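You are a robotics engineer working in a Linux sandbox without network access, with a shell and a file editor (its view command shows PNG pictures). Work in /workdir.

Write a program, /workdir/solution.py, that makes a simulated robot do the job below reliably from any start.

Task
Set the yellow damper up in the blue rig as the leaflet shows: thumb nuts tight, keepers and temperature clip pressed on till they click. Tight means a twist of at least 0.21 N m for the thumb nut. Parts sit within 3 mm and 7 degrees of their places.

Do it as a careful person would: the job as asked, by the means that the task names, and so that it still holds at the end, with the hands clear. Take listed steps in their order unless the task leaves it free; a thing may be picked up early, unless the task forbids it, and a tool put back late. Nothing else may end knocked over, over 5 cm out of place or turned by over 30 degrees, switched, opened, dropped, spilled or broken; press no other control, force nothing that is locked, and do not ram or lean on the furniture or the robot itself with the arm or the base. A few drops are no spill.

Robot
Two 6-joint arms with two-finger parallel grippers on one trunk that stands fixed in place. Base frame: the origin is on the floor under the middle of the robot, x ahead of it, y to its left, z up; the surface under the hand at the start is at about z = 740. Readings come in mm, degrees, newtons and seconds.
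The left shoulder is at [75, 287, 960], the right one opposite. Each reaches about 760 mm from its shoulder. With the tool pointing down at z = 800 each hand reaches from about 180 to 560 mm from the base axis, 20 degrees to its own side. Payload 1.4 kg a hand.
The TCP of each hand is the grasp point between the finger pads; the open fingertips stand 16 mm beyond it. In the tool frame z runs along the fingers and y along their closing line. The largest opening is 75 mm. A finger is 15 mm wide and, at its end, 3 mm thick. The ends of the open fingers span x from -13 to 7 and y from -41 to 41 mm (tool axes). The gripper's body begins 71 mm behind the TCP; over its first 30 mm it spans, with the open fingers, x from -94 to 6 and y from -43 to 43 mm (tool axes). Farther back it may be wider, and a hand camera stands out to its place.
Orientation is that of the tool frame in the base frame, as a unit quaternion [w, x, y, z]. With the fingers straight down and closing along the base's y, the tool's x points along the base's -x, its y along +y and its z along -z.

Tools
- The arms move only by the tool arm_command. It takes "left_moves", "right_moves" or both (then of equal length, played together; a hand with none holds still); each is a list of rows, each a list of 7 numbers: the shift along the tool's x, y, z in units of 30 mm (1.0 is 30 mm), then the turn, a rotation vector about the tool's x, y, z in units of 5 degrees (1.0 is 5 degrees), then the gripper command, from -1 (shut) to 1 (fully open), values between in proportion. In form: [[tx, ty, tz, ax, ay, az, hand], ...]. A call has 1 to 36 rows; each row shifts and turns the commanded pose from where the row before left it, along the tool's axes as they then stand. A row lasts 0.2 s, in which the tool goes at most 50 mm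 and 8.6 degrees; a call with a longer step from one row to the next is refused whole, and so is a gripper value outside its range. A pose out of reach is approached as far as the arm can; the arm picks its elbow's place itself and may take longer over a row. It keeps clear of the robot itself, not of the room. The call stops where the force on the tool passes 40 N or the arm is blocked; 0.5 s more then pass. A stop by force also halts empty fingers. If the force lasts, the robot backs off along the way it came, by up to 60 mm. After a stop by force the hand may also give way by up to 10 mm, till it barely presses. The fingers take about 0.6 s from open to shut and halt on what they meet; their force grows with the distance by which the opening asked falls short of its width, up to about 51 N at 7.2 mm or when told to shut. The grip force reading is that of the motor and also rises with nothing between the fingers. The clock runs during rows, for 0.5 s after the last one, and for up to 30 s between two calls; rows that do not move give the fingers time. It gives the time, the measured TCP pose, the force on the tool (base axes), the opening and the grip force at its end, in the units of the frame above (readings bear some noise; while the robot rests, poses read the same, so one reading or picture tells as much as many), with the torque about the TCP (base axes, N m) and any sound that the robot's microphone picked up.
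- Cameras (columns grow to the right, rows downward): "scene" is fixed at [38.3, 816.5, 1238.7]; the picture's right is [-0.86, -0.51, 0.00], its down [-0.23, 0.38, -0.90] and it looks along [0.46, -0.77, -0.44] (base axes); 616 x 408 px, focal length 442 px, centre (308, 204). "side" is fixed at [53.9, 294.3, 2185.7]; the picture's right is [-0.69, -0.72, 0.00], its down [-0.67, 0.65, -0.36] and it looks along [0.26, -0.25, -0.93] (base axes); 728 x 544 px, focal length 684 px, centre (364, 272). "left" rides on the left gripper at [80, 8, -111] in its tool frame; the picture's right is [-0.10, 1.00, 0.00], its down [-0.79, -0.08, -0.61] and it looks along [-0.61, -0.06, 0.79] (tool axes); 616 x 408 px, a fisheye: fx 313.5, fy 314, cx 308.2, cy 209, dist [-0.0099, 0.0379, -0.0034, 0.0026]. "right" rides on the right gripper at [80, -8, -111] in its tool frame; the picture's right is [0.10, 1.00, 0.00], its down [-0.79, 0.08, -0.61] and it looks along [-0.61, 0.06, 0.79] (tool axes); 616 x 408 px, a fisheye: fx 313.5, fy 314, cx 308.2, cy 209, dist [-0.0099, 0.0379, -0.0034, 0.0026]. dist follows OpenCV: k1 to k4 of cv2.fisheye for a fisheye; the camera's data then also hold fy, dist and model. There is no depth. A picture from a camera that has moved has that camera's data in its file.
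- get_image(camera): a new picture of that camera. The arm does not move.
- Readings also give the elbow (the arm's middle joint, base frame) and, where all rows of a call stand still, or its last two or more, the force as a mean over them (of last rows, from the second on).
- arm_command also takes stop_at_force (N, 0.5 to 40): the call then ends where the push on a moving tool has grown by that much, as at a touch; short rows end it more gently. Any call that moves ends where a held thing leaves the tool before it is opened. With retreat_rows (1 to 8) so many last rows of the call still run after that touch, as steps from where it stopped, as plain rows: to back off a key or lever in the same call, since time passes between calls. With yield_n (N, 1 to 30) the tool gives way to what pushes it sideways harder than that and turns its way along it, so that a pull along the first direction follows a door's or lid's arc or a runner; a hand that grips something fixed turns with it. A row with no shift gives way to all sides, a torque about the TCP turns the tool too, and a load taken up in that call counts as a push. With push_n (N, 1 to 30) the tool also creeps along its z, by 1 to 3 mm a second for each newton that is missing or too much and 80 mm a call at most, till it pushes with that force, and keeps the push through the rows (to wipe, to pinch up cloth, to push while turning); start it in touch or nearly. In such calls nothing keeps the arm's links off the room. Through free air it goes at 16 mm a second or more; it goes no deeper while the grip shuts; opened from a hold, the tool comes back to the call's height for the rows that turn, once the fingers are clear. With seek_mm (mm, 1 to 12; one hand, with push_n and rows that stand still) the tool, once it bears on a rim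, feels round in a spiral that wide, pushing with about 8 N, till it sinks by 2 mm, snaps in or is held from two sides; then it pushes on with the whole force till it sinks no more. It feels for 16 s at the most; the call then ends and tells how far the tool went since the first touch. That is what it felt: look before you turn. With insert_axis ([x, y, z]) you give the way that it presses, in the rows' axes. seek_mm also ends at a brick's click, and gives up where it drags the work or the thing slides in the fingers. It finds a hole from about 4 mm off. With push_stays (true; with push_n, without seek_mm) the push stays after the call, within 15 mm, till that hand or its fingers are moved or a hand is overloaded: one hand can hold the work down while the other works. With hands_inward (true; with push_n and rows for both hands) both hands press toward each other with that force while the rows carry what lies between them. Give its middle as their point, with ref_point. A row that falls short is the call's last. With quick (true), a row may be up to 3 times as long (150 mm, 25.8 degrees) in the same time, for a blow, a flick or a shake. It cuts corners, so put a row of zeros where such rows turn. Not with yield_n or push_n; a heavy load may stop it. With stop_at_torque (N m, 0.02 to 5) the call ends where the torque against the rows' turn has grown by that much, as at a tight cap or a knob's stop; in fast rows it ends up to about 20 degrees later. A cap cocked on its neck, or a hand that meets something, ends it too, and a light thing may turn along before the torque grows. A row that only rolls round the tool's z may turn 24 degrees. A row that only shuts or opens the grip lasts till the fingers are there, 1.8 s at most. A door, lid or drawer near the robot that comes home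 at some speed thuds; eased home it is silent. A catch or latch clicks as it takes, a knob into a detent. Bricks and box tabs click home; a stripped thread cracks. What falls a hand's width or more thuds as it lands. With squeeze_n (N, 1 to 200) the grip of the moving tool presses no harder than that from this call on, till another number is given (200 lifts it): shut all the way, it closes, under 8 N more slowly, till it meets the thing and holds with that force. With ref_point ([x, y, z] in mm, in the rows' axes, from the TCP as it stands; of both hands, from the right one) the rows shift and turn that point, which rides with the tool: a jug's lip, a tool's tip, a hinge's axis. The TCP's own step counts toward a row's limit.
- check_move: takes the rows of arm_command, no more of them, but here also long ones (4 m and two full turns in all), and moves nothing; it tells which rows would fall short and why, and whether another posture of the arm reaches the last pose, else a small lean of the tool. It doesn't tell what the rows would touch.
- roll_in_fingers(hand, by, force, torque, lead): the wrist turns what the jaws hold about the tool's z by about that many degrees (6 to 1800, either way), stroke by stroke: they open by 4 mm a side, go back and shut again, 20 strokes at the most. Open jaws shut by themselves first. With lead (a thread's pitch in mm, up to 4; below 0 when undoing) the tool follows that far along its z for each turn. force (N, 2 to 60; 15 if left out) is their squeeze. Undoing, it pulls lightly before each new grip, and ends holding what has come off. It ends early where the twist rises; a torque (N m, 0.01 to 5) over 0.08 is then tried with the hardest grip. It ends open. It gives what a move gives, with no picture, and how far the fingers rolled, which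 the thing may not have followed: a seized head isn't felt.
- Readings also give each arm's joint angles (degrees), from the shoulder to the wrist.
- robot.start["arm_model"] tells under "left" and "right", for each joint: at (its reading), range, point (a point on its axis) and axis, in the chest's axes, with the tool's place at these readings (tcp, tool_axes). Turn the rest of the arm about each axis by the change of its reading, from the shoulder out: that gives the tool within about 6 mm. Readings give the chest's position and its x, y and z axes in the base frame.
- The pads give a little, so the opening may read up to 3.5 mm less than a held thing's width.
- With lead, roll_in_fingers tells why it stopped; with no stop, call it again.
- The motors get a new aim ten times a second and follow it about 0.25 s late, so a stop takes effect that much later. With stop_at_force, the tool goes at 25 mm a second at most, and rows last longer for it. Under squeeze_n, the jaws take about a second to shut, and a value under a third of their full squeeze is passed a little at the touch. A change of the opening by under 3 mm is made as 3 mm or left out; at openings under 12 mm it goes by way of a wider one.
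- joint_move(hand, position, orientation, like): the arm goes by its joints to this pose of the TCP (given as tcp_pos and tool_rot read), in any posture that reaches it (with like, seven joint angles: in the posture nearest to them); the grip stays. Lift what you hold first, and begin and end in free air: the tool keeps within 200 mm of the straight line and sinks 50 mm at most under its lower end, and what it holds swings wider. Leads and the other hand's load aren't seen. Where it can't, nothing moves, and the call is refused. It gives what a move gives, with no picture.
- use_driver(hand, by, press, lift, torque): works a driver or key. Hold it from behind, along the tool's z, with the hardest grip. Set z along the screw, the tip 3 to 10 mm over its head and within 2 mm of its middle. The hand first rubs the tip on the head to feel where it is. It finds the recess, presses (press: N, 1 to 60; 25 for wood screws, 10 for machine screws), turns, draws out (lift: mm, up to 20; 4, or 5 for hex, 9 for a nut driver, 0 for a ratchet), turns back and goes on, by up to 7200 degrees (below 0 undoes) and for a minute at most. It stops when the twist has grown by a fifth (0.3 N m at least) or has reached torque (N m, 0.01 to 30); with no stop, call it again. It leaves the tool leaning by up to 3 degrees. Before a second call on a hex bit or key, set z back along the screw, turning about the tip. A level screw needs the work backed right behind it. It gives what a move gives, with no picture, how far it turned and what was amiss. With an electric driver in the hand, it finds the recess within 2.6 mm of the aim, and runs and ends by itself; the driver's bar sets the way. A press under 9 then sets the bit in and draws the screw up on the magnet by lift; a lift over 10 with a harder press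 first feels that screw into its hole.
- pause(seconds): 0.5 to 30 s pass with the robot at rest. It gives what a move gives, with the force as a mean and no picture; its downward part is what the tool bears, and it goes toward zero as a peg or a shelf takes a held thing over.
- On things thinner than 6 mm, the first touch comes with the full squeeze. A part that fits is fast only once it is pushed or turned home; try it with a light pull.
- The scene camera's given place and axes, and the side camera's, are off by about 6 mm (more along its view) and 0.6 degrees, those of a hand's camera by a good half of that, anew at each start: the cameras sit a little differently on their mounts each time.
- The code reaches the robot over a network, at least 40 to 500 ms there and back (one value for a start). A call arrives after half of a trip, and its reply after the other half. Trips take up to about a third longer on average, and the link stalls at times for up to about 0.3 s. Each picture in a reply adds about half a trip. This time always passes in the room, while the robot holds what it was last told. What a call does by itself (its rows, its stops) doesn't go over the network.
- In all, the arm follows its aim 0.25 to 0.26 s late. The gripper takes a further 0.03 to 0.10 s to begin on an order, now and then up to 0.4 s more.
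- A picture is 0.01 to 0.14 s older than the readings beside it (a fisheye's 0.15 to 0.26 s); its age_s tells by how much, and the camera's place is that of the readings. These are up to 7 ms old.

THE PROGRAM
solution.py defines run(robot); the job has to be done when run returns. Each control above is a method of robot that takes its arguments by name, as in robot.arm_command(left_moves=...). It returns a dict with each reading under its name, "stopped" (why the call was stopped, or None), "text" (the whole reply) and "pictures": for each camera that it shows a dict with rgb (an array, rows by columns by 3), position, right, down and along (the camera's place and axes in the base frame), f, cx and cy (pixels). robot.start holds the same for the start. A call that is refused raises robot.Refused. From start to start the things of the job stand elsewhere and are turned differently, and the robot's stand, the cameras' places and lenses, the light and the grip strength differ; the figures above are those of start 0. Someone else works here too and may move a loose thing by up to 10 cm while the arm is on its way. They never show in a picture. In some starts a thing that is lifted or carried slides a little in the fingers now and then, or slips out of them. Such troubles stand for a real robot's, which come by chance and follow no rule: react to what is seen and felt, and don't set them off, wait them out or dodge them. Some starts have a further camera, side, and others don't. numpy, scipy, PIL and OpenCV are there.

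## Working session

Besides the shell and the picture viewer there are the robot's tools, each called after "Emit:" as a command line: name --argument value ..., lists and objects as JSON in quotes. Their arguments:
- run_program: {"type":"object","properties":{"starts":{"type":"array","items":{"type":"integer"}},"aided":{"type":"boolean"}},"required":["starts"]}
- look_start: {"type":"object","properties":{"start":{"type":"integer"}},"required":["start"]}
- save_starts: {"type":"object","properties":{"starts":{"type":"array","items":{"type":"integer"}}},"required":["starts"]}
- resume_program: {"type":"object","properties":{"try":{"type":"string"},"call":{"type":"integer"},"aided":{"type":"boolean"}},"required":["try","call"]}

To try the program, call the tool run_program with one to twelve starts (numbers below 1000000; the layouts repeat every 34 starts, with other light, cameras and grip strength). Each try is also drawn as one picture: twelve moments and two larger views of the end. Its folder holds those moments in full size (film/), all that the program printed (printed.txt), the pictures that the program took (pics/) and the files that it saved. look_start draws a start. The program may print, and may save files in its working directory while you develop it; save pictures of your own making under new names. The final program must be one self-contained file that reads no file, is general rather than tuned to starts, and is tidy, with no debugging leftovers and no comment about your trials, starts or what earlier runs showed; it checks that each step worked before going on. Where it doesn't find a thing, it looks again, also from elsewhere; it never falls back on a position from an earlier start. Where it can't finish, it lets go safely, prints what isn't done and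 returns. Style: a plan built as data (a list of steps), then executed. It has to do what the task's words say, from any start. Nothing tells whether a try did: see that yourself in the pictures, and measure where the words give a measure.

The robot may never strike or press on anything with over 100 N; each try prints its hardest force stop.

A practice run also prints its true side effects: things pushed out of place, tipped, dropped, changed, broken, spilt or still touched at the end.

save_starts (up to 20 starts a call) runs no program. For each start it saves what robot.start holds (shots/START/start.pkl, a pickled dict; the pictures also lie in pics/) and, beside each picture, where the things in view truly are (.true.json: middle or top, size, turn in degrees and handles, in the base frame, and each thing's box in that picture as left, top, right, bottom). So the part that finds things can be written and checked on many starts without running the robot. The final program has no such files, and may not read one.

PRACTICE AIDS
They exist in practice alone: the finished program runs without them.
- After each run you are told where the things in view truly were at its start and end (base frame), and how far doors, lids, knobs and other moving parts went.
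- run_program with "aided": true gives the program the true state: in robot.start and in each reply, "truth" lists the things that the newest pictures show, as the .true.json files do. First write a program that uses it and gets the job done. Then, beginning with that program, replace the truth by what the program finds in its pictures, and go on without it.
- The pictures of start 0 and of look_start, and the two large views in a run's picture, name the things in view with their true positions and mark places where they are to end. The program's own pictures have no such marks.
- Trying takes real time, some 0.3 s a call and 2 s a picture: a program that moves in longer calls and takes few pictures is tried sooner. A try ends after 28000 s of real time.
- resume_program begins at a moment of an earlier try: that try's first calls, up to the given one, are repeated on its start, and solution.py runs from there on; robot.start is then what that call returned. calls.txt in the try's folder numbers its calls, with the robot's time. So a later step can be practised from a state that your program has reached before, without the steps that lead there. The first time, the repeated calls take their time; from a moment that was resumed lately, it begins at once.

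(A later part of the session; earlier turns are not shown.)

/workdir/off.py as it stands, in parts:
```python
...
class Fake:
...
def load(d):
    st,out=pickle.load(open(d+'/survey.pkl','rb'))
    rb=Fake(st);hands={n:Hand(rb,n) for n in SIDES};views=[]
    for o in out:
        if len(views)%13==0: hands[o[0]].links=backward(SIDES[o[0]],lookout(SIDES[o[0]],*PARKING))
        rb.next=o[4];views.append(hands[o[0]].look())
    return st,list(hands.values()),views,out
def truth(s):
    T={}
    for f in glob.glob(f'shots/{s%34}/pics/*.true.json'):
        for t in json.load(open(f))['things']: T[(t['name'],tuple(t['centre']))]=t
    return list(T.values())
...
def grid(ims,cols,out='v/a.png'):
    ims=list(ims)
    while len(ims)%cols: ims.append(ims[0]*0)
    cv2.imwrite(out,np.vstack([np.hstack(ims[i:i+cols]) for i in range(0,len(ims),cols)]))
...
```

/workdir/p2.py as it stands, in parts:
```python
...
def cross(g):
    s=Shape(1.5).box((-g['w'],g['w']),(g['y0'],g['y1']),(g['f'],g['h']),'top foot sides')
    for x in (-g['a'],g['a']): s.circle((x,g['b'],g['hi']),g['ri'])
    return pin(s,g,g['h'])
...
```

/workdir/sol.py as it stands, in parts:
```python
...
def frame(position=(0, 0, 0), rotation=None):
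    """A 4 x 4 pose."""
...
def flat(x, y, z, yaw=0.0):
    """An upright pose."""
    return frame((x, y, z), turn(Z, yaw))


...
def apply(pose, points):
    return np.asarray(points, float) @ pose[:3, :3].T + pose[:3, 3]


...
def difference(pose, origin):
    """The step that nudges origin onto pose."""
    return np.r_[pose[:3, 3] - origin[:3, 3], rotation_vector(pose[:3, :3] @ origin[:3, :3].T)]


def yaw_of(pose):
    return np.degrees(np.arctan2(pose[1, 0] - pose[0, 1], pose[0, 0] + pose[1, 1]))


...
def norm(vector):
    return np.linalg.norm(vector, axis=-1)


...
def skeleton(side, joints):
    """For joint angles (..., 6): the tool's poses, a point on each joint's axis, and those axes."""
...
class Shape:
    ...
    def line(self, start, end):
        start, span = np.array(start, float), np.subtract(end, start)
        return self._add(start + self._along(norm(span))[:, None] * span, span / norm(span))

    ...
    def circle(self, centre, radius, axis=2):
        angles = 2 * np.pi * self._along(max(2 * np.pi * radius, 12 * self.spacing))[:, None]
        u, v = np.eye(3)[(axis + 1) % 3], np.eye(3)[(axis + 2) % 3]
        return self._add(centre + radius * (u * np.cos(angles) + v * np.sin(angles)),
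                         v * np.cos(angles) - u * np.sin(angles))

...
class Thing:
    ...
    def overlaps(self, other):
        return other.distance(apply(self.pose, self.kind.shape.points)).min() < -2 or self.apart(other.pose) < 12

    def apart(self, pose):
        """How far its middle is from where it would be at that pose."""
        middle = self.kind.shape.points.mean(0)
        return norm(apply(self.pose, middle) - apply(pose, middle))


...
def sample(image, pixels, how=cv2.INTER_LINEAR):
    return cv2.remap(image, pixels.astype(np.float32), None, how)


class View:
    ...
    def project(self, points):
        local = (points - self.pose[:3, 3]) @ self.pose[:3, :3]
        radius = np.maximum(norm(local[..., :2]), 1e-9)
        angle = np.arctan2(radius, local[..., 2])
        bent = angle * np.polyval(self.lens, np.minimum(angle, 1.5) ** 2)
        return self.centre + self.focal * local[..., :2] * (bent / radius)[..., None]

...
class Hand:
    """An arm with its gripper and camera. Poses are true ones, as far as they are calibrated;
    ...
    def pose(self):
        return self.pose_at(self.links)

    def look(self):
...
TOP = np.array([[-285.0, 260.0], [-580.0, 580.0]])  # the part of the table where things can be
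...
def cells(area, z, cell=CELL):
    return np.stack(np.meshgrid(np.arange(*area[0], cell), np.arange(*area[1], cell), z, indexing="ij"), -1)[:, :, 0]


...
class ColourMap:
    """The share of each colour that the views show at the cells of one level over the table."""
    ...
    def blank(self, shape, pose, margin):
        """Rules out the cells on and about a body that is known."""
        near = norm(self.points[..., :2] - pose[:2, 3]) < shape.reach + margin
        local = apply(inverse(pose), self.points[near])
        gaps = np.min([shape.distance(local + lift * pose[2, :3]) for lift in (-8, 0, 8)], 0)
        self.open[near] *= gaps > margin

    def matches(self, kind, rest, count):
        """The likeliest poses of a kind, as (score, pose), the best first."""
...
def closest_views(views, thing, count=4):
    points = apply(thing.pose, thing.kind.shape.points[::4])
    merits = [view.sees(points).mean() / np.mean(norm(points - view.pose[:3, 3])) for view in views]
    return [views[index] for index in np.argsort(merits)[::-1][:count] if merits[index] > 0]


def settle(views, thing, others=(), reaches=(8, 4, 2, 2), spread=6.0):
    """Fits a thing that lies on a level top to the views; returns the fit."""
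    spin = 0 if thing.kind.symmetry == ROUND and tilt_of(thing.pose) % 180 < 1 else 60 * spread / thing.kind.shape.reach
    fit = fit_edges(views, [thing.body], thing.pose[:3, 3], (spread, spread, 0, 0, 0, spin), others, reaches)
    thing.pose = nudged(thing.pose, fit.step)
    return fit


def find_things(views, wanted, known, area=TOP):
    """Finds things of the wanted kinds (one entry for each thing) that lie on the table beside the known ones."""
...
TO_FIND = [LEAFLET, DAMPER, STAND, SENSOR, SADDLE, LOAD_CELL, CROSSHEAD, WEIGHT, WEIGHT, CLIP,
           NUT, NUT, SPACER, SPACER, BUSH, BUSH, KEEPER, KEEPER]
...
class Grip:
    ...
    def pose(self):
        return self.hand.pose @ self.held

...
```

View /workdir/start0/pics/000_scene.png

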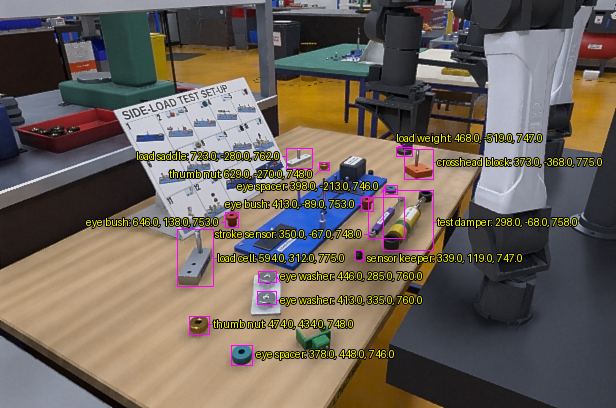

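```bash
cd /workdir && ls runs/018_start27 runs/018_start27/pics | head -80; cat runs/018_start27/log.txt | head; ls v | head -50; cat runs/018_start0/log.txt | tail -80
```

```text
runs/018_start27:
c0.pkl
calls.log
calls.txt
film
film.png
log.txt
pics
printed.txt
rec.pkl
solution.py

runs/018_start27/pics:
000_left.json
000_left.png
000_right.json
000_right.png
000_scene.json
000_scene.png
000_side.json
000_side.png
009_left.json
009_left.png
011_left.json
011_left.png
015_left.json
015_left.png
018_left.json
018_left.png
021_left.json
021_left.png
024_left.json
024_left.png
026_left.json
026_left.png
029_left.json
029_left.png
031_left.json
031_left.png
034_left.json
034_left.png
037_left.json
037_left.png
039_left.json
039_left.png
042_left.json
042_left.png
047_right.json
047_right.png
049_right.json
049_right.png
053_right.json
053_right.png
056_right.json
056_right.png
059_right.json
059_right.png
061_right.json
061_right.png
064_right.json
064_right.png
067_right.json
067_right.png
069_right.json
069_right.png
072_right.json
072_right.png
074_right.json
074_right.png
077_right.json
077_right.png
079_right.json
079_right.png
[58 150] calibrated 21 67.26 [-0.01 -0.    0.04  0.01  0.24 -0.11 -0.64  0.57  0.21  0.   -0.93  0.26  0.39  0.35  0.   -0.23 -0.74 -0.49  0.98 -0.55  0.79  0.02  0.27  1.06  0.42 -0.27  0.    0.25 -0.1   0.1   2.06  0.53 -1.08
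  0.    0.22  0.76  0.57 -0.05 -0.   -0.53  0.9   0.14  0.37 -0.16 -1.21 -0.02 -0.27  0.47  0.3  -0.02  0.  ]
[58 150] checkpoint c0
F.pkl
G.pkl
G2.pkl
P.pkl
a.png
cal.pkl
found.pkl
leaf.pkl
masks.pkl
o0.png
o1.png
origins.pkl
parts.pkl
poses.pkl
rigviews.pkl
s0.png
s1.png
[111 231] checkpoint c2
[111 231] == spacer on the load cell pin left 2.87 29 True pitch 22.50 at [ 0.  0. 11.]
[114 243] pick look step [ 1.13  2.09  0.    0.    0.   -0.  ] sup 0.77 n 156
[118 248] shut 28.80 29 [ 0.21  0.06 -0.34 -0.31 -0.24 -0.1 ]
[121 255] held step [-0.59 -0.52  0.56  0.17  0.58  0.  ] sup 0.81 n 106
[121 255] rig step [ 0.74  0.09 -0.55 -0.08  0.17 -0.04] sup 0.75 n 845
[121 255] base step [ 0.27 -0.09  0.    0.   -0.    0.18] sup 0.68 n 374
[124 257] held step [-0.58 -0.5   0.54  0.17  0.65 -0.  ] sup 0.76 n 106
[124 257] rig step [ 1.02  0.23 -0.21 -0.14  0.09 -0.04] sup 0.75 n 863
[124 257] base step [-0.01  0.06  0.    0.   -0.   -0.01] sup 0.68 n 351
[126 261] probe (0, 0) [-0.06 -0.1   2.59] [ 0.14  0.78 -6.54] [ 0.  -0.3  0.4]
[127 264] down [ 0.7  -0.03  0.55  0.07 -0.02  0.4 ] [-1.5  0.   2.5]
[131 268] after step [ 1.44  1.38  1.19 -0.07  0.3  -0.  ] sup 0.53 n 122 [([517.0, 125.0, 786.0], 81.0, 0, [780.0, 792.0]), ([398.0, -213.0, 746.0], -94.0, 0, [740.0, 752.0])]
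[131 268] checkpoint c3
[131 268] == spacer on the crosshead pin right 2.96 29 True pitch 22.50 at [ 0.  0. 11.]
[134 280] pick look step [ 0.78 -1.26 -0.   -0.    0.    0.  ] sup 0.73 n 156
[139 287] shut 28.50 29 [ 1.26  0.14  0.16  0.64 -0.29 -0.34]
[142 292] held step [-0.05  0.15 -0.81 -0.22  0.6  -0.  ] sup 0.71 n 106
[142 292] rig step [ 0.34 -0.11 -0.06 -0.13 -0.01 -0.01] sup 0.68 n 826
[142 292] base step [-0.31 -0.23 -0.   -0.    0.   -0.06] sup 0.79 n 354
[145 294] held step [ 0.01  0.18 -0.87 -0.26  0.82 -0.  ] sup 0.73 n 107
[145 294] rig step [-0.11 -0.34 -0.48 -0.12  0.03  0.  ] sup 0.67 n 727
[145 294] base step [-0.07 -0.06 -0.   -0.    0.   -0.06] sup 0.80 n 347
[153 304] probe (0, 0) [-1.65 -0.99  4.19] [ 1.   -0.2  -0.39] [-1.7  0.3  3.2]
[155 305] held step [ 0.04  0.18 -0.88 -0.45  1.22 -0.  ] sup 0.75 n 105
[155 305] rig step [-0.98 -0.79  0.28 -0.19  0.22  0.08] sup 0.68 n 737
[155 305] base step [ 1.05  0.2  -0.    0.    0.   -0.65] sup 0.80 n 356
[159 311] probe (-2.5, 0) [ 0.39 -0.04  3.45] [ 2.3   1.08 -3.42] [ 0.4 -0.6  0.8]
[160 315] down [ 0.43  0.99  1.63  0.45 -0.46 -0.17] [-0.4 -0.4  1.6]
[164 319] after step [ 0.6   0.84  0.11 -0.04  0.46  0.  ] sup 0.61 n 77 [([517.0, 125.0, 786.0], 81.0, 0, [780.0, 792.0]), ([516.0, -125.0, 786.0], -94.0, 0, [780.0, 792.0])]
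[164 319] checkpoint c4
[164 319] == damper on both pins left 5.74 36 True pitch 30.00 at [ 0. 35. 15.]
[168 336] pick look step [ 1.02 -0.55 -0.   -0.    0.   -0.2 ] sup 0.63 n 446
[171 340] shut 35.50 36 [ 0.57 -0.6   0.21 -0.13 -0.11 -0.03]
[174 346] held step [-0.66  0.49 -0.57  0.08  0.02 -0.1 ] sup 0.61 n 388
[174 346] rig step [ 1.31 -1.27  0.44 -0.17  0.01 -0.18] sup 0.82 n 226
[182 354] held step [-0.67  0.45 -0.58  0.07  0.12 -0.09] sup 0.61 n 390
[182 354] rig step [ 2.67 -0.89  2.77 -0.24 -0.09 -0.08] sup 0.79 n 235
[190 364] probe (0, 0) [-0.69 -0.26 -1.88] [ 1.71 -1.37 -4.45] [ 1.2 -0.1 -3.9]
[191 367] down [ 2.02 -0.8   5.86 -0.11 -0.51  0.12] [ 0.5 -0.6 -4.2]
[195 371] after step [ 0.49 -0.35  3.86 -0.37 -0.04  1.81] sup 0.36 n 337 [([521.0, -4.0, 802.0], -90.0, 0, [784.0, 820.0])]
[195 371] checkpoint c5
[195 371] == bush in the eye on the load cell pin left 6.27 29 True pitch 37.50 at [ 0.  0. 28.]
[197 376] pick look step [-3.34  3.4  -0.    0.   -0.   -0.  ] sup 0.47 n 197
[208 389] shut 28.00 29 [ 0.67 -0.08 -1.02 -0.58  0.1  -0.14]
[211 394] held step [ 0.09 -0.96  1.06  0.59  0.37  0.01] sup 0.64 n 148
[211 394] rig step [ 1.62 -1.07  0.6  -0.15 -0.13 -0.27] sup 0.71 n 604
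[211 394] base step [ 1.04  0.17  0.   -0.    0.    0.68] sup 0.75 n 132
[214 396] held step [ 0.09 -1.    1.05  0.71  0.47  0.01] sup 0.65 n 148
[214 396] rig step [ 0.63  0.16 -1.44 -0.03  0.03  0.01] sup 0.71 n 570
[214 396] base step [0.21 0.1  0.   0.   0.   0.08] sup 0.76 n 130
[220 404] probe (0, 0) [-0.08 -0.16  2.14] [ 4.88 -2.14  2.02] [-1.5  0.6  5. ]
[222 406] held step [ 0.08 -0.96  1.08  0.83  0.51  0.01] sup 0.67 n 148
[222 406] rig step [-0.49  0.07  0.98  0.01  0.08 -0.08] sup 0.70 n 559
[222 406] base step [-0.01 -0.03  0.    0.    0.   -0.02] sup 0.74 n 124
[226 412] probe (-2.5, 0) [-0.23  0.04  3.33] [ 1.7   0.72 -1.37] [-1.3  1.2  2.6]
[228 413] held step [ 0.16 -1.01  1.06  0.71  0.42 -0.  ] sup 0.66 n 148
[228 413] rig step [-1.55 -0.41 -0.13 -0.11  0.34 -0.1 ] sup 0.69 n 559
[228 413] base step [ 0.04  0.05  0.    0.   -0.    0.06] sup 0.73 n 136
[236 423] probe (2.5, 0) [-1.11  0.72  3.3 ] [ 0.89 -0.62  0.15] [-1.2  0.7  6.1]
[238 424] held step [ 0.04 -0.8   1.14  0.76  0.48 -0.01] sup 0.66 n 148
[238 424] rig step [ 0.05  0.22  1.03  0.08  0.17 -0.22] sup 0.70 n 580
[238 424] base step [-0.12  0.05 -0.   -0.   -0.   -0.04] sup 0.73 n 132
[242 430] probe (0, 2.5) [-0.08  0.56  3.38] [ 3.73 -2.33 -0.46] [-0.9  0.2  3.3]
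[244 431] held step [ 0.05 -0.96  1.08  0.89  0.59  0.  ] sup 0.66 n 148
[244 431] rig step [-0.33 -0.16  0.51 -0.06  0.09 -0.11] sup 0.69 n 576
[244 431] base step [ 0.14  0.04  0.    0.    0.   -0.  ] sup 0.76 n 130
[247 436] probe (0, -2.5) [0.1  0.13 3.74] [3.23 0.15 0.09] [-1.4  0.6  3.5]
[249 437] held step [ 0.16 -1.01  1.08  0.89  0.56  0.01] sup 0.67 n 148
[249 437] rig step [ 0.44 -0.31  1.31 -0.18  0.16  0.03] sup 0.69 n 582
[249 437] base step [-0.   -0.21  0.    0.    0.    0.01] sup 0.76 n 127
[255 445] probe (0, 0) [-0.25 -0.31  2.39] [ 3.38 -0.92 -1.06] [-1.2  0.8  3.5]
[257 446] held step [ 0.08 -0.94  1.12  0.85  0.59  0.  ] sup 0.66 n 148
[257 446] rig step [-0.72 -0.83  0.57 -0.14  0.13 -0.13] sup 0.70 n 563
[257 446] base step [0.04 0.04 0.   0.   0.   0.07] sup 0.75 n 125
[265 457] probe (-5, 0) [-0.41 -1.44  3.34] [ 2.94 -1.79 -0.46] [-3.  -0.3  3.6]
[267 458] held step [ 0.08 -1.01  1.09  0.94  0.64  0.01] sup 0.65 n 148
[267 458] rig step [ 0.15 -0.49  0.52 -0.12  0.08 -0.03] sup 0.70 n 570
[267 458] base step [ 0.03  0.2  -0.   -0.    0.    0.03] sup 0.73 n 133
[270 463] probe (5, 0) [0.24 0.16 4.35] [ 2.21 -1.7  -0.08] [-0.7  2.   4.9]
```

```bash
cd /workdir && cat runs/018_start27/pics/009_left.json | head -40; cat > lp.py <<'E'
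from off import *
KINDS={k.name:k for k in vars(sol).values() if isinstance(k,Kind)}
def loadpics(d,n=26):
    d=glob.glob('runs/'+d)[0];_,hs,L,w=pickle.load(open(d+'/c0.pkl','rb'));hands={};rb=Fake(None)
    for x in hs:
        h=Hand.__new__(Hand);vars(h).update(x);h.robot=rb;hands[h.name]=h;h.width=75
    views=[]
    for f in sorted(glob.glob(d+'/pics/*.png'),key=lambda f:int(f.split('/')[-1].split('_')[0])):
        b=f.split('/')[-1]
        if b.startswith('000'): continue
        if len(views)>=n: break
        p=json.load(open(f[:-3]+'json'));p['rgb']=cv2.imread(f)[...,::-1];rb.next=p
        views.append(hands[b.split('_')[1][:-4]].look())
    return list(hands.values()),views,[Thing(KINDS[k],p) for k,p in L[0]]
def mosaic(views,z=8,cell=1.0,area=TOP):
    P=cells(area,z,cell);best=np.zeros(P.shape[:2]);im=np.zeros(P.shape[:2]+(3,),np.uint8)
    for v in views:
        px=v.project(P);t=v.pose[:3,3]-P;w=t[...,2]/norm(t)**3*sample(v.free,px,cv2.INTER_NEAREST)
        m=w>best;im[m]=sample(v.rgb,px)[m];best[m]=w[m]
    return np.ascontiguousarray(im[::-1,::-1,::-1])
E
cat > t1.py <<'E'
from lp import *
ims=[]
for d in ['018_start27','017_start8','017_start17']:
    hands,views,loose=loadpics(d);s=int(d.split('start')[1])
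    print(d,[t.kind.name for t in loose]); print([ (t['name'],t['centre'],t['yaw']) for t in truth(s) if 'cell' in t['name']])
    im=mosaic(views)
    for t in loose:
        for p in apply(t.pose,t.kind.shape.points[::2]): 
            if p[2]<25: cv2.circle(im,(int(TOP[1,1]-p[1]),int(TOP[0,1]-p[0])),0,(255,0,255),-1)
    ims.append(im)
grid(ims,1)
E
OMP_NUM_THREADS=1 python t1.py
```

```text
{"position": [168.3, 463.3, 1029.6], "right": [0.4281, 0.9029, 0.0358], "down": [0.5306, -0.2832, 0.7989], "along": [0.7316, -0.3231, -0.6004], "f": 313.5, "cx": 308.2, "cy": 209.0, "fy": 314.0, "dist": [-0.0099, 0.0379, -0.0034, 0.0026], "model": "fisheye", "age_s": 0.246}018_start27 ['leaflet', 'damper', 'washer stand', 'sensor', 'saddle', 'crosshead', 'weight', 'weight', 'temperature clip', 'thumb nut', 'spacer', 'spacer', 'bush', 'bush', 'keeper', 'keeper', 'thumb nut', 'washer', 'washer']
[('load cell', [610.0, 401.0, 775.0], -112.0)]
017_start8 ['leaflet', 'damper', 'washer stand', 'sensor', 'saddle', 'crosshead', 'weight', 'weight', 'temperature clip', 'thumb nut', 'thumb nut', 'spacer', 'spacer', 'bush', 'bush', 'keeper', 'keeper', 'washer', 'washer']
[('load cell', [494.0, 589.0, 775.0], 154.0)]
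017_start17 ['leaflet', 'damper', 'washer stand', 'sensor', 'saddle', 'crosshead', 'weight', 'weight', 'temperature clip', 'thumb nut', 'thumb nut', 'spacer', 'spacer', 'bush', 'bush', 'keeper', 'keeper', 'washer', 'washer']
[('load cell', [637.0, 316.0, 775.0], -113.0)]
```

View /workdir/v/a.png

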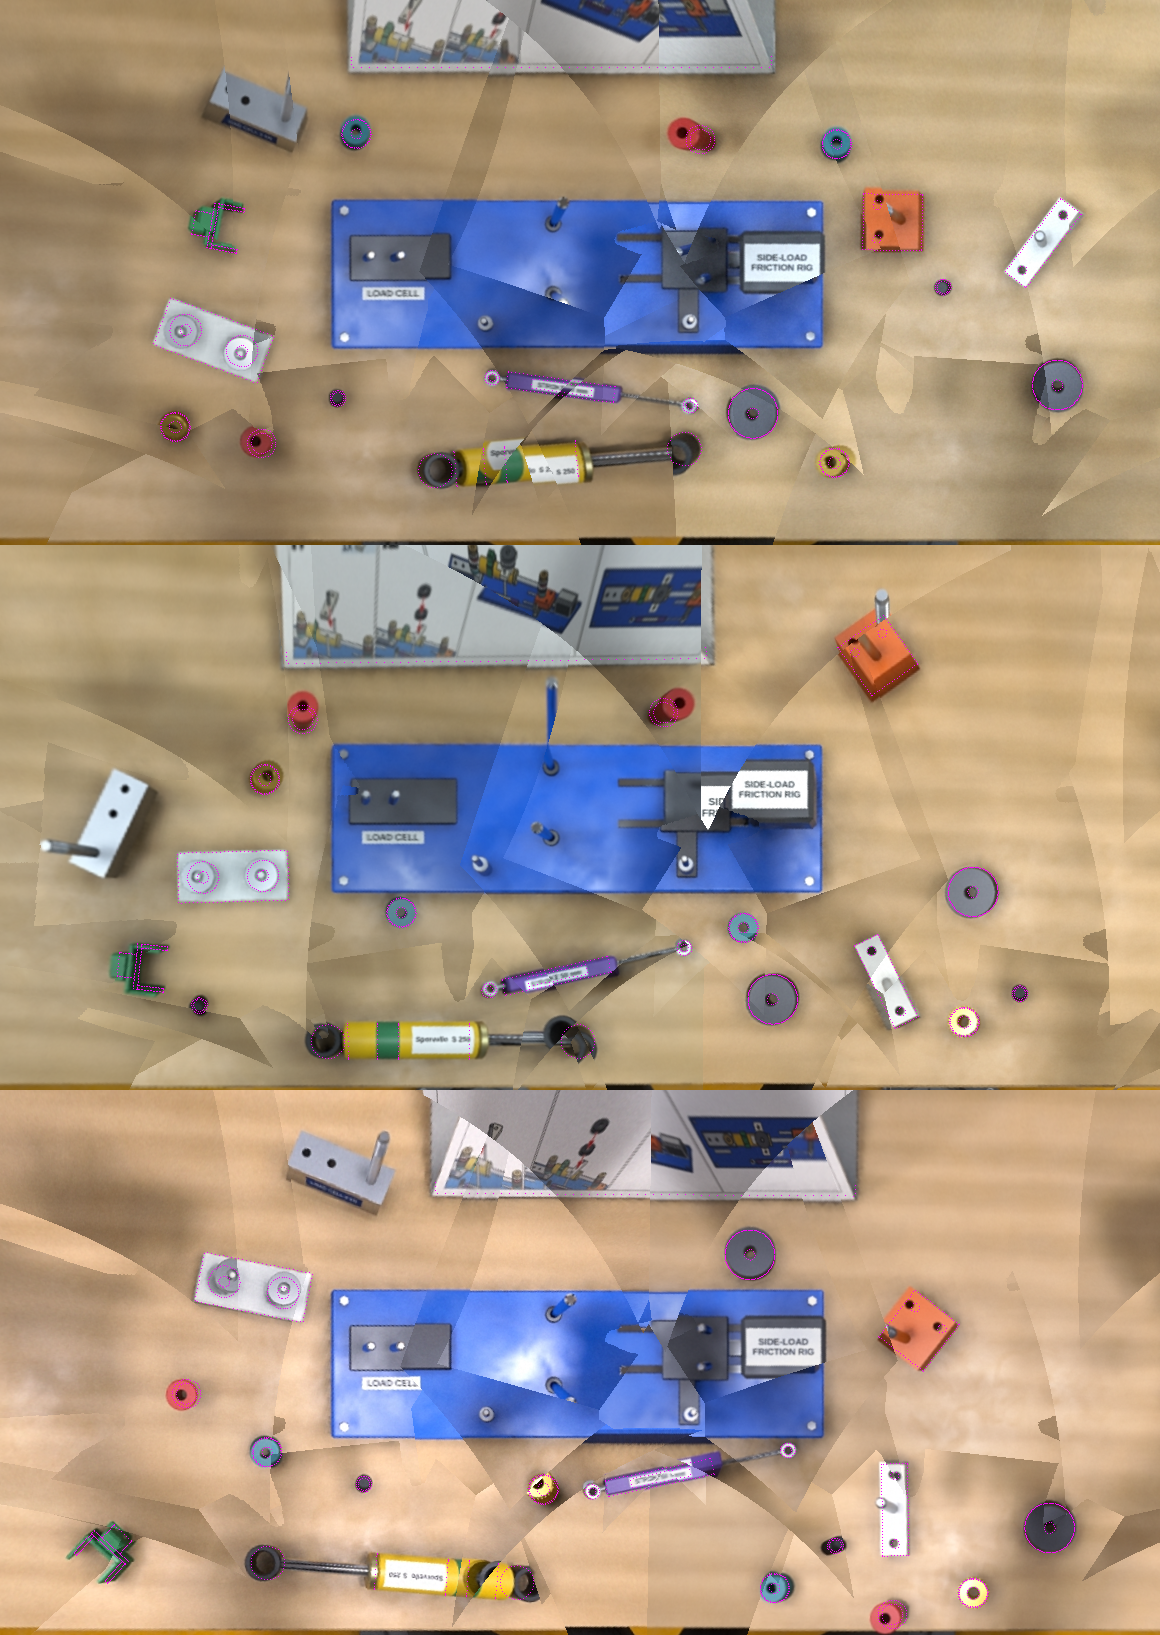

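```bash
cd /workdir && cat > t2.py <<'E'
from lp import *
ims=[]
for d in ['018_start27','017_start8','017_start17']:
    hands,views,loose=loadpics(d);s=int(d.split('start')[1])
    for L in (8,18):
        m=ColourMap(views,TOP,L);m.blank(RIG,frame(),0)
        for t in loose: m.blank(BEHIND_LEAFLET if t.kind is LEAFLET else t.kind.shape,t.pose,3)
        for score,pose in m.matches(LOAD_CELL,UPRIGHT,4):
            th=Thing(LOAD_CELL,pose);f=settle(closest_views(views,th),th);print(d,L,'%.2f'%score,pose[:2,3],'%.0f'%yaw_of(pose),'%.2f'%f.support,f.step)
        ims.append(cv2.resize(np.ascontiguousarray(((m.shares['grey']+m.shares['purple'])*m.open*255).astype(np.uint8)[::-1,::-1]),None,fx=1,fy=1))
grid(ims,2)
E
OMP_NUM_THREADS=1 python t2.py
```

```text
018_start27 8 0.66 [142.65 295.57] -23 0.47 [-8.26 -0.03  0.    0.   -0.    1.01]
018_start27 8 0.66 [167.35 352.43] 157 0.34 [-9.17  0.6   0.   -0.   -0.    1.01]
018_start27 8 0.48 [135.44 317.95] -39 0.23 [ 6.05 -5.53  0.   -0.   -0.   16.65]
018_start27 8 0.48 [174.56 366.05] 141 0.26 [-9.26  4.21  0.   -0.   -0.   16.86]
018_start27 18 0.77 [157.35 352.43] 157 0.34 [ 0.82  0.61  0.   -0.   -0.    1.03]
018_start27 18 0.77 [132.65 295.57] -23 0.47 [ 1.72 -0.03  0.    0.   -0.    0.99]
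018_start27 18 0.50 [129.44 317.95] -39 0.12 [ 4.35 -2.08  0.   -0.    0.    7.31]
018_start27 18 0.50 [168.56 366.05] 141 0.12 [-2.07  2.28 -0.   -0.   -0.    6.97]
017_start8 8 0.81 [ 10.52 455.74] 63 0.41 [-3.65 -7.08  0.    0.   -0.    1.86]
017_start8 8 0.81 [-44.52 484.26] -117 0.59 [-4.63 -9.05  0.    0.   -0.    2.07]
017_start8 8 0.61 [-26.52 474.26] -117 0.25 [-2.54 -8.37 -0.    0.   -0.    1.89]
017_start8 8 0.61 [ 28.52 445.74] 63 0.30 [-2.26 -6.25 -0.    0.   -0.    1.86]
017_start8 18 0.93 [-48.52 478.26] -117 0.59 [-0.63 -3.07  0.    0.   -0.    2.09]
017_start8 18 0.93 [  6.52 449.74] 63 0.41 [ 0.35 -1.09  0.    0.   -0.    1.84]
017_start8 18 0.64 [-30.52 468.26] -117 0.26 [ 1.42 -2.37 -0.    0.   -0.    1.91]
017_start8 18 0.64 [ 24.52 439.74] 63 0.30 [ 1.71 -0.27 -0.    0.   -0.    1.82]
017_start17 8 0.69 [170.65 209.57] -23 0.61 [-9.56  1.46  0.   -0.   -0.    0.39]
017_start17 8 0.69 [195.35 266.43] 157 0.41 [-9.96  1.6   0.   -0.   -0.    0.41]
017_start17 8 0.48 [158.34 234.84] -47 0.12 [ 1.01 -3.04  0.   -0.    0.    2.17]
017_start17 8 0.48 [203.66 277.16] 133 0.13 [ 1.76 -3.03  0.   -0.   -0.   -0.6 ]
017_start17 18 0.79 [185.35 268.43] 157 0.41 [ 0.03 -0.4   0.   -0.   -0.    0.42]
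017_start17 18 0.79 [160.65 211.57] -23 0.61 [ 0.43 -0.54  0.   -0.   -0.    0.38]
017_start17 18 0.49 [157.44 233.95] -39 0.28 [10.49 -6.39  0.   -0.   -0.   15.67]
017_start17 18 0.49 [196.56 282.05] 141 0.20 [-5.41 -1.86  0.   -0.   -0.   12.85]
```

View /workdir/v/a.png

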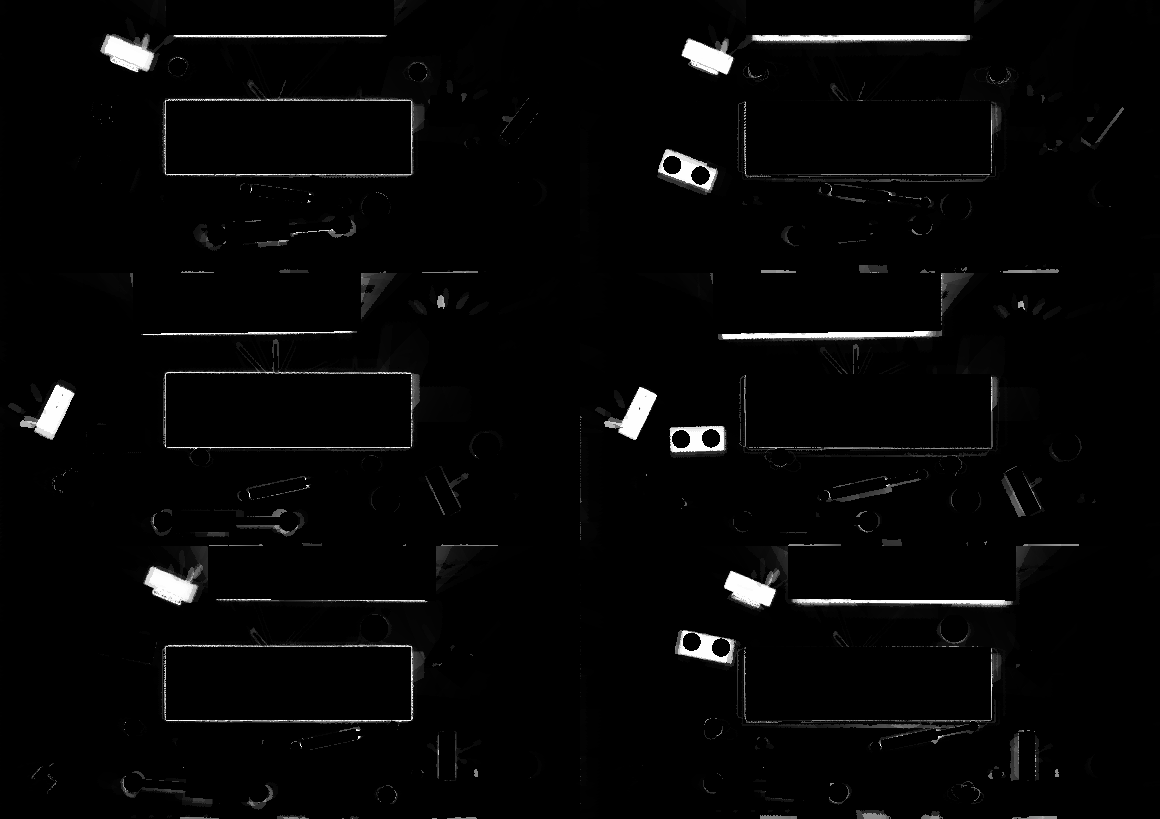

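```bash
cd /workdir && cat > t2.py <<'E'
from lp import *
hands,views,loose=loadpics('017_start8')
F=find_things(views,TO_FIND,[]);print([t.kind.name for t in F])
th=Thing(LOAD_CELL,flat(-49,475,0,-115))
print([(o.kind.name,th.overlaps(o)) for o in F if th.overlaps(o)])
print(settle(closest_views(views,th),th,[(RIG,frame())]+[t.body for t in F]).support)
print([(t.kind.name,t.pose[:2,3]) for t in F])
E
OMP_NUM_THREADS=1 python t2.py
```

```text
['leaflet', 'damper', 'washer stand', 'sensor', 'saddle', 'load cell', 'crosshead', 'weight', 'weight', 'temperature clip', 'thumb nut', 'spacer', 'spacer', 'bush', 'bush', 'keeper', 'keeper', 'thumb nut']
[('load cell', np.True_)]
0.0
[('leaflet', array([143.43,  84.74])), ('damper', array([-236.5 ,  126.94])), ('washer stand', array([-71.05, 347.2 ])), ('sensor', array([-164.79,   -6.5 ])), ('saddle', array([-176.47, -306.72])), ('load cell', array([-49.15, 475.21])), ('crosshead', array([ 138.99, -304.91])), ('weight', array([-194.33, -192.84])), ('weight', array([ -87.36, -392.88])), ('temperature clip', array([-164.13,  415.47])), ('thumb nut', array([-217.48, -385.29])), ('spacer', array([-107.81,  178.64])), ('spacer', array([-123.25, -163.64])), ('bush', array([ 85.91, 277.16])), ('bush', array([ 91.61, -83.27])), ('keeper', array([-188.91, -440.14])), ('keeper', array([-200.39,  380.8 ])), ('thumb nut', array([ 26.39, 315.25]))]
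```

```bash
cd /workdir && cat > t2.py <<'E'
from lp import *
for d in ('018_start27','017_start17'):
    hands,views,loose=loadpics(d)
    F=find_things(views,TO_FIND,[]);print([t.kind.name for t in F])
    th=Thing(LOAD_CELL,flat(134,295,0,-22))
    print([(o.kind.name,th.overlaps(o)) for o in F if th.overlaps(o)])
    print(settle(closest_views(views,th),th,[(RIG,frame())]+[t.body for t in F if t.kind is not LOAD_CELL]).support)
    print([(t.kind.name,t.pose[:2,3]) for t in F])
E
OMP_NUM_THREADS=1 python t2.py; cat runs/018_start27/printed.txt; cat runs/018_start27/solution.py
```

```text
['leaflet', 'damper', 'washer stand', 'sensor', 'saddle', 'load cell', 'crosshead', 'weight', 'weight', 'temperature clip', 'thumb nut', 'spacer', 'spacer', 'bush', 'bush', 'keeper', 'keeper', 'thumb nut']
[('load cell', np.True_)]
0.4707803464168281
[('leaflet', array([191.66,  18.46])), ('damper', array([-199.87,   20.39])), ('washer stand', array([-80.72, 366.37])), ('sensor', array([-131.51,  -11.44])), ('saddle', array([  17.06, -462.97])), ('load cell', array([134.38, 295.53])), ('crosshead', array([  37.31, -325.01])), ('weight', array([-153.46, -173.14])), ('weight', array([-125.13, -477.62])), ('temperature clip', array([ 29.98, 340.27])), ('thumb nut', array([-202.57, -254.5 ])), ('spacer', array([127.02, 223.94])), ('spacer', array([ 115.48, -257.  ])), ('bush', array([-183.35,  318.45])), ('bush', array([ 119.86, -120.07])), ('keeper', array([ -27.96, -362.87])), ('keeper', array([-138.8 ,  242.55])), ('thumb nut', array([-166.65,  404.69]))]
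['leaflet', 'damper', 'washer stand', 'sensor', 'saddle', 'load cell', 'crosshead', 'weight', 'weight', 'temperature clip', 'thumb nut', 'thumb nut', 'spacer', 'spacer', 'bush', 'bush', 'keeper', 'keeper']
[]
0.04053084840120205
[('leaflet', array([155.4 , -65.43])), ('damper', array([-222.83,  187.86])), ('washer stand', array([ 62.76, 326.6 ])), ('sensor', array([-120.72, -110.67])), ('saddle', array([-159.81, -315.75])), ('load cell', array([161.09, 211.03])), ('crosshead', array([   9.05, -330.92])), ('weight', array([-178.05, -469.6 ])), ('weight', array([  95.4 , -170.39])), ('temperature clip', array([-218.18,  489.11])), ('thumb nut', array([-242.52, -394.02])), ('thumb nut', array([-138.96,   36.79])), ('spacer', array([-238.25, -195.14])), ('spacer', array([-102.51,  313.33])), ('bush', array([-264.31, -312.67])), ('bush', array([-44.35, 392.05])), ('keeper', array([-134.31,  216.44])), ('keeper', array([-195.65, -256.12]))]
Traceback (most recent call last):
  File "solution.py", line 5, in run
    for i in range(9): simple(b,i)
                       ~~~~~~^^^^^
  File "/workdir/ex.py", line 19, in simple
    g,T=fetch(b,i);goal=b.thread_on(g,STEPS[i],T.target);h=g.hand
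        ~~~~~^^^^^
  File "/workdir/ex.py", line 5, in fetch
    th=max([t for t in b.loose if t.kind is step.kind],key=lambda t:t.pose[1,3])
ValueError: max() iterable argument is empty
import sys; sys.path.insert(0,'/workdir')
from ex import *
def run(robot):
    b=fresh(robot);b.survey();dump(b,'c0')
    for i in range(9): simple(b,i)
```

```bash
cd /workdir && ls -l --time-style=full-iso sol.py src/*.py runs/018_start27/c0.pkl runs/017_start8/c0.pkl; cat > t2.py <<'E'
from lp import *
hands,views,loose=loadpics('018_start27')
F=find_things(views,TO_FIND,[])
for t in loose[:-2]:
    o=min([f for f in F if f.kind is t.kind],key=lambda f:f.apart(t.pose));print(t.kind.name,difference(o.pose,t.pose))
E
OMP_NUM_THREADS=1 python t2.py
```

```text
-rw-r--r-- 1 agent agent 13926 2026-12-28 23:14:03.368848202 +0000 runs/017_start8/c0.pkl
-rw-r--r-- 1 agent agent 14107 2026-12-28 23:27:07.073974637 +0000 runs/018_start27/c0.pkl
-rw-r--r-- 1 agent agent 70592 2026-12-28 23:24:46.725125775 +0000 sol.py
-rw-r--r-- 1 agent agent  1967 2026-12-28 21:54:59.119196726 +0000 src/a_geom.py
-rw-r--r-- 1 agent agent  4839 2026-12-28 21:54:59.102613670 +0000 src/b_arm.py
-rw-r--r-- 1 agent agent  6313 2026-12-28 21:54:59.102185160 +0000 src/c_shape.py
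-rw-r--r-- 1 agent agent  3548 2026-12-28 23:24:46.704102951 +0000 src/d_models.py
-rw-r--r-- 1 agent agent  6309 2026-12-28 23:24:46.702458172 +0000 src/d_parts.py
-rw-r--r-- 1 agent agent  7263 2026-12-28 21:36:26.483908492 +0000 src/e_view.py
-rw-r--r-- 1 agent agent  7949 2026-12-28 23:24:46.707097639 +0000 src/f_hand.py
-rw-r--r-- 1 agent agent  6820 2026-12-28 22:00:29.807800258 +0000 src/g_calibrate.py
-rw-r--r-- 1 agent agent  6715 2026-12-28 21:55:28.906037540 +0000 src/h_find.py
-rw-r--r-- 1 agent agent  9593 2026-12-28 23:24:46.706148369 +0000 src/i_plan.py
-rw-r--r-- 1 agent agent  1916 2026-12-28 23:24:46.707578188 +0000 src/j_steps.py
-rw-r--r-- 1 agent agent  7360 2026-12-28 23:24:46.708492657 +0000 src/k_bench.py
leaflet [-0.86 -0.28  0.    0.    0.   -0.02]
damper [-0.02  0.38  0.    0.    0.    0.  ]
washer stand [-0.17  0.17  0.    0.   -0.   -0.06]
sensor [ 0.13  0.04 -0.   -0.    0.    0.09]
saddle [0.07 0.35 0.   0.   0.   0.07]
crosshead [-0.36  0.13 -0.    0.    0.    0.04]
weight [-0.07  0.03  0.   -0.    0.   -0.  ]
weight [-0.02 -0.16 -0.   -0.    0.   -0.  ]
temperature clip [ 0.9   0.8   0.    0.   -0.    0.01]
thumb nut [ 0.23 -0.02 -0.   -0.    0.   -0.  ]
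spacer [ 0.86  0.38  0.    0.   -0.   -0.  ]
spacer [-0.31 -0.17 -0.   -0.    0.    0.  ]
bush [-0.    0.21  0.   -0.    0.   -0.  ]
bush [-0.56  0.28 -0.    0.    0.    0.  ]
keeper [-0.76  0.42 -0.    0.    0.    0.  ]
keeper [-0.36  0.4   0.   -0.    0.    0.  ]
thumb nut [ 0.26  0.08 -0.    0.    0.    0.  ]
```

```bash
cd /workdir && cat kp.py; cat > t3.py <<'E'
from off import *
R=[]
for d in glob.glob('runs/01[5-8]*/rec.pkl'):
    f=open(d,'rb')
    try:
        while 1: R.append(pickle.load(f))
    except EOFError: pass
print(len(R))
D=[];T=[];DR=[]
for n,side,aim,q,F,Tq,drag in R:
    pose,pts,axes=skeleton(side,q)
    tau=(np.cross(axes,pose[:3,3]-pts)@F)/1000+axes@Tq
    D.append(aim-q);T.append(tau);DR.append(drag)
D=np.array(D);T=np.array(T);DR=np.array(DR)
import matplotlib
E
OMP_NUM_THREADS=1 python t3.py
```

```text
from off import *
R=[]
for fn in sys.argv[1:]:
    f=open(fn,'rb')
    try:
        while 1: R.append(pickle.load(f))
    except EOFError: pass
A=[];B=[]
for n,side,aim,q,F,T,drag in R:
    J=jacobian(side,q,np.zeros(3));tau=np.degrees(J[:3]).T@F/1000+J[3:].T@T
    A.append(aim-q);B.append(-tau)
A=np.array(A);B=np.array(B)
for j in range(6):
    k,c=np.polyfit(A[:,j],B[:,j],1);print(j+1,'Nm/deg %.3f  Nm/rad %.1f  c %.2f res %.3f'%(k,k*57.3,c,np.std(B[:,j]-k*A[:,j]-c)),'range',A[:,j].min().round(1),A[:,j].max().round(1))
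1036Traceback (most recent call last):
  File "/workdir/t3.py", line 15, in <module>
    import matplotlib
ModuleNotFoundError: No module named 'matplotlib'
```

```bash
cd /workdir && cat > plot.py <<'E'
import numpy as np,cv2
def scatter(xs,ys,w=380,h=300,title='',cols=None):
    im=np.full((h,w,3),255,np.uint8);xs=np.array(xs,float);ys=np.array(ys,float)
    x0,x1=xs.min(),xs.max()+1e-9;y0,y1=ys.min(),ys.max()+1e-9
    P=lambda x,y:(int(30+(x-x0)/(x1-x0)*(w-40)),int(h-20-(y-y0)/(y1-y0)*(h-45)))
    if x0<0<x1: cv2.line(im,P(0,y0),P(0,y1),(200,200,200))
    if y0<0<y1: cv2.line(im,P(x0,0),P(x1,0),(200,200,200))
    for i,(x,y) in enumerate(zip(xs,ys)): cv2.circle(im,P(x,y),1,(200,0,0) if cols is None else cols[i],-1)
    cv2.putText(im,'%s x[%.2f,%.2f] y[%.2f,%.2f]'%(title,x0,x1,y0,y1),(3,13),0,.42,(0,0,0));return im
E
cat >> t3.py <<'E'
E
sed -i 's/^import matplotlib//' t3.py; cat >> t3.py <<'E'
from plot import scatter
grid([scatter(D[:,j],-T[:,j],title='J%d'%(j+1)) for j in range(6)],3)
E
OMP_NUM_THREADS=1 python t3.py
```

```text
1036
```

View /workdir/v/a.png

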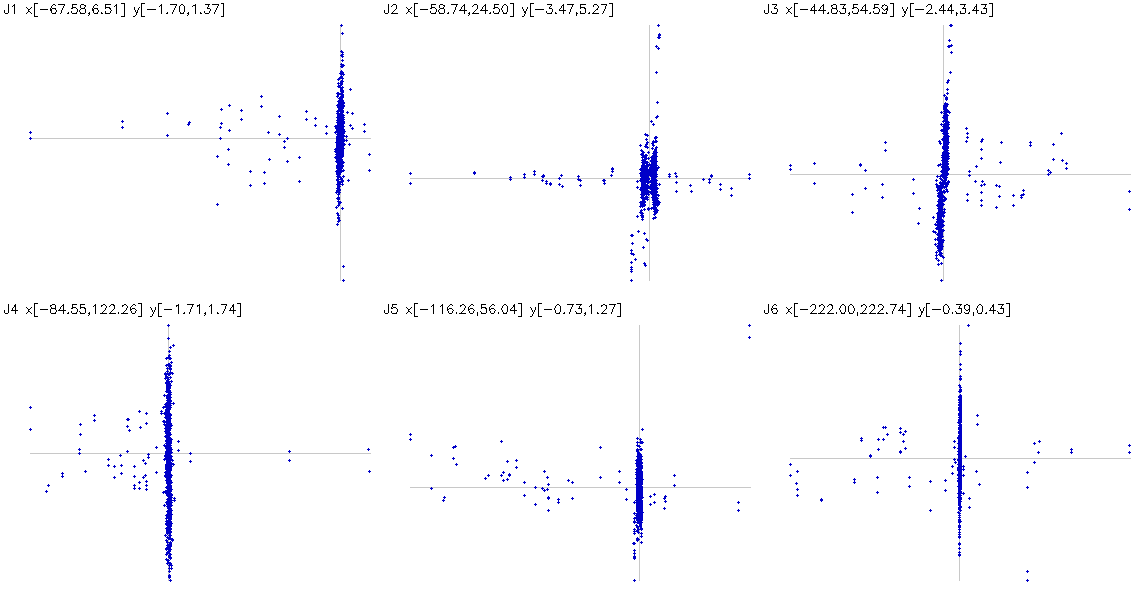

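```bash
cd /workdir && cat > t3.py <<'E'
from off import *
from plot import scatter
R=[]
for d in sorted(glob.glob('runs/01[5-8]*/rec.pkl')):
    f=open(d,'rb');bad=[]
    try:
        while 1:
            r=pickle.load(f)
            if np.abs(r[2]-r[3]).max()>12: bad.append(r[0]);last=r
            else: R.append(r)
    except EOFError: pass
    print(d,bad)
print(last)
D=[];T=[];DR=[]
for n,side,aim,q,F,Tq,drag in R:
    pose,pts,axes=skeleton(side,q)
    tau=(np.cross(axes,pose[:3,3]-pts)@F)/1000+axes@Tq
    D.append(aim-q);T.append(tau);DR.append(drag)
D=np.array(D);T=np.array(T);DR=np.array(DR)
grid([scatter(D[:,j],-T[:,j],title='J%d'%(j+1),cols=[(255,0,0) if d>.9 else (0,0,255) if d<-.9 else (0,160,0) for d in DR[:,j]]) for j in range(6)],3)
E
OMP_NUM_THREADS=1 python t3.py
```

```text
runs/016_start0/rec.pkl []
runs/017_start17/rec.pkl [244, 245, 248, 249, 251, 252, 254, 255, 257, 258, 260, 261, 264, 265, 268, 269, 272, 273, 276, 277, 279, 280, 282, 283, 286, 287, 290, 291, 294, 295, 297, 298, 300, 301, 303, 304, 307, 308, 310, 311, 314, 315, 317, 318]
runs/017_start27/rec.pkl [298, 299, 302, 303, 305, 306, 309, 310, 313, 314]
runs/017_start3/rec.pkl [132, 133, 135, 136, 138, 139, 142, 143]
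runs/017_start8/rec.pkl []
runs/018_start0/rec.pkl []
runs/018_start27/rec.pkl []
(143, 1.0, array([ 17.83,   7.64, 136.67,  39.9 , 119.55, 108.95]), array([ 17.18,  50.61, 100.68,  72.77,  63.51,  20.1 ]), array([-1.3, -8.1,  1.4]), array([ 0.06,  0.21, -0.06]), array([-1., -1.,  1., -1.,  1.,  1.]))
```

View /workdir/v/a.png

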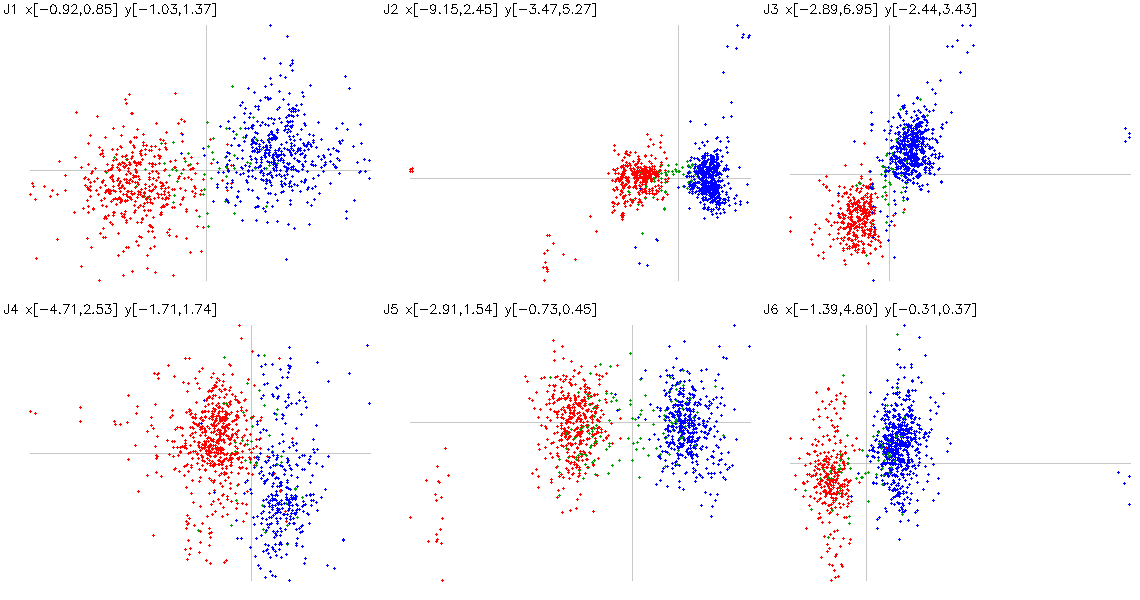

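```bash
cd /workdir && grep -E "^(130|131|132|133) " runs/017_start3/calls.log | cut -c1-900; grep -E "^(243|244|245) " runs/017_start17/calls.log | cut -c1-900;  grep -E "^(297|298|299) " runs/017_start27/calls.log | cut -c1-900; cat runs/*/calls.log | sed 's/.*} //' | sed 's/[-0-9.]\+/N/g' | cut -c1-260 | sort | uniq -c | sort -rn | head -30
```

```text
130 arm_command 337.4 left [234.3, 267.0, 813.7] F[1.8, -1.6, 0.0] T[-0.01, 0.04, -0.05] w74.9 {'left_moves': 2} 
132 arm_command 343.2 left [252.1, 272.1, 803.2] F[0.1, -0.1, 1.5] T[0.03, 0.06, 0.02] w74.9 {'left_moves': 30} 
133 arm_command 344.6 left [252.6, 272.1, 803.1] F[-0.6, -1.6, 1.9] T[0.03, 0.05, 0.05] w74.9 {'left_moves': 2} 
244 arm_command 527.0 right [271.0, -214.0, 801.8] F[-0.6, -0.1, -0.9] T[-0.05, -0.11, -0.09] w75.0 {'right_moves': 32} 
245 arm_command 528.0 right [271.1, -214.0, 801.9] F[-0.8, -0.8, -1.3] T[-0.02, -0.1, -0.05] w75.0 {'right_moves': 2} 
298 arm_command 725.1 right [262.2, -163.8, 796.7] F[-1.8, -2.0, 1.2] T[0.05, 0.01, 0.04] w75.0 {'right_moves': 17} 
299 arm_command 726.4 right [262.3, -163.7, 796.8] F[-1.5, -2.5, -0.1] T[0.06, 0.01, 0.0] w75.0 {'right_moves': 2} 
   1619 
      8 the left tool went since the first touch: [N, N, N]
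      2 the left forearm leant on something, up to N N
      1 the left forearm leant on something, up to N N | stops so far: N | stopped in row N (left hand): the arm was blocked; the commanded pose is now the measured one
```

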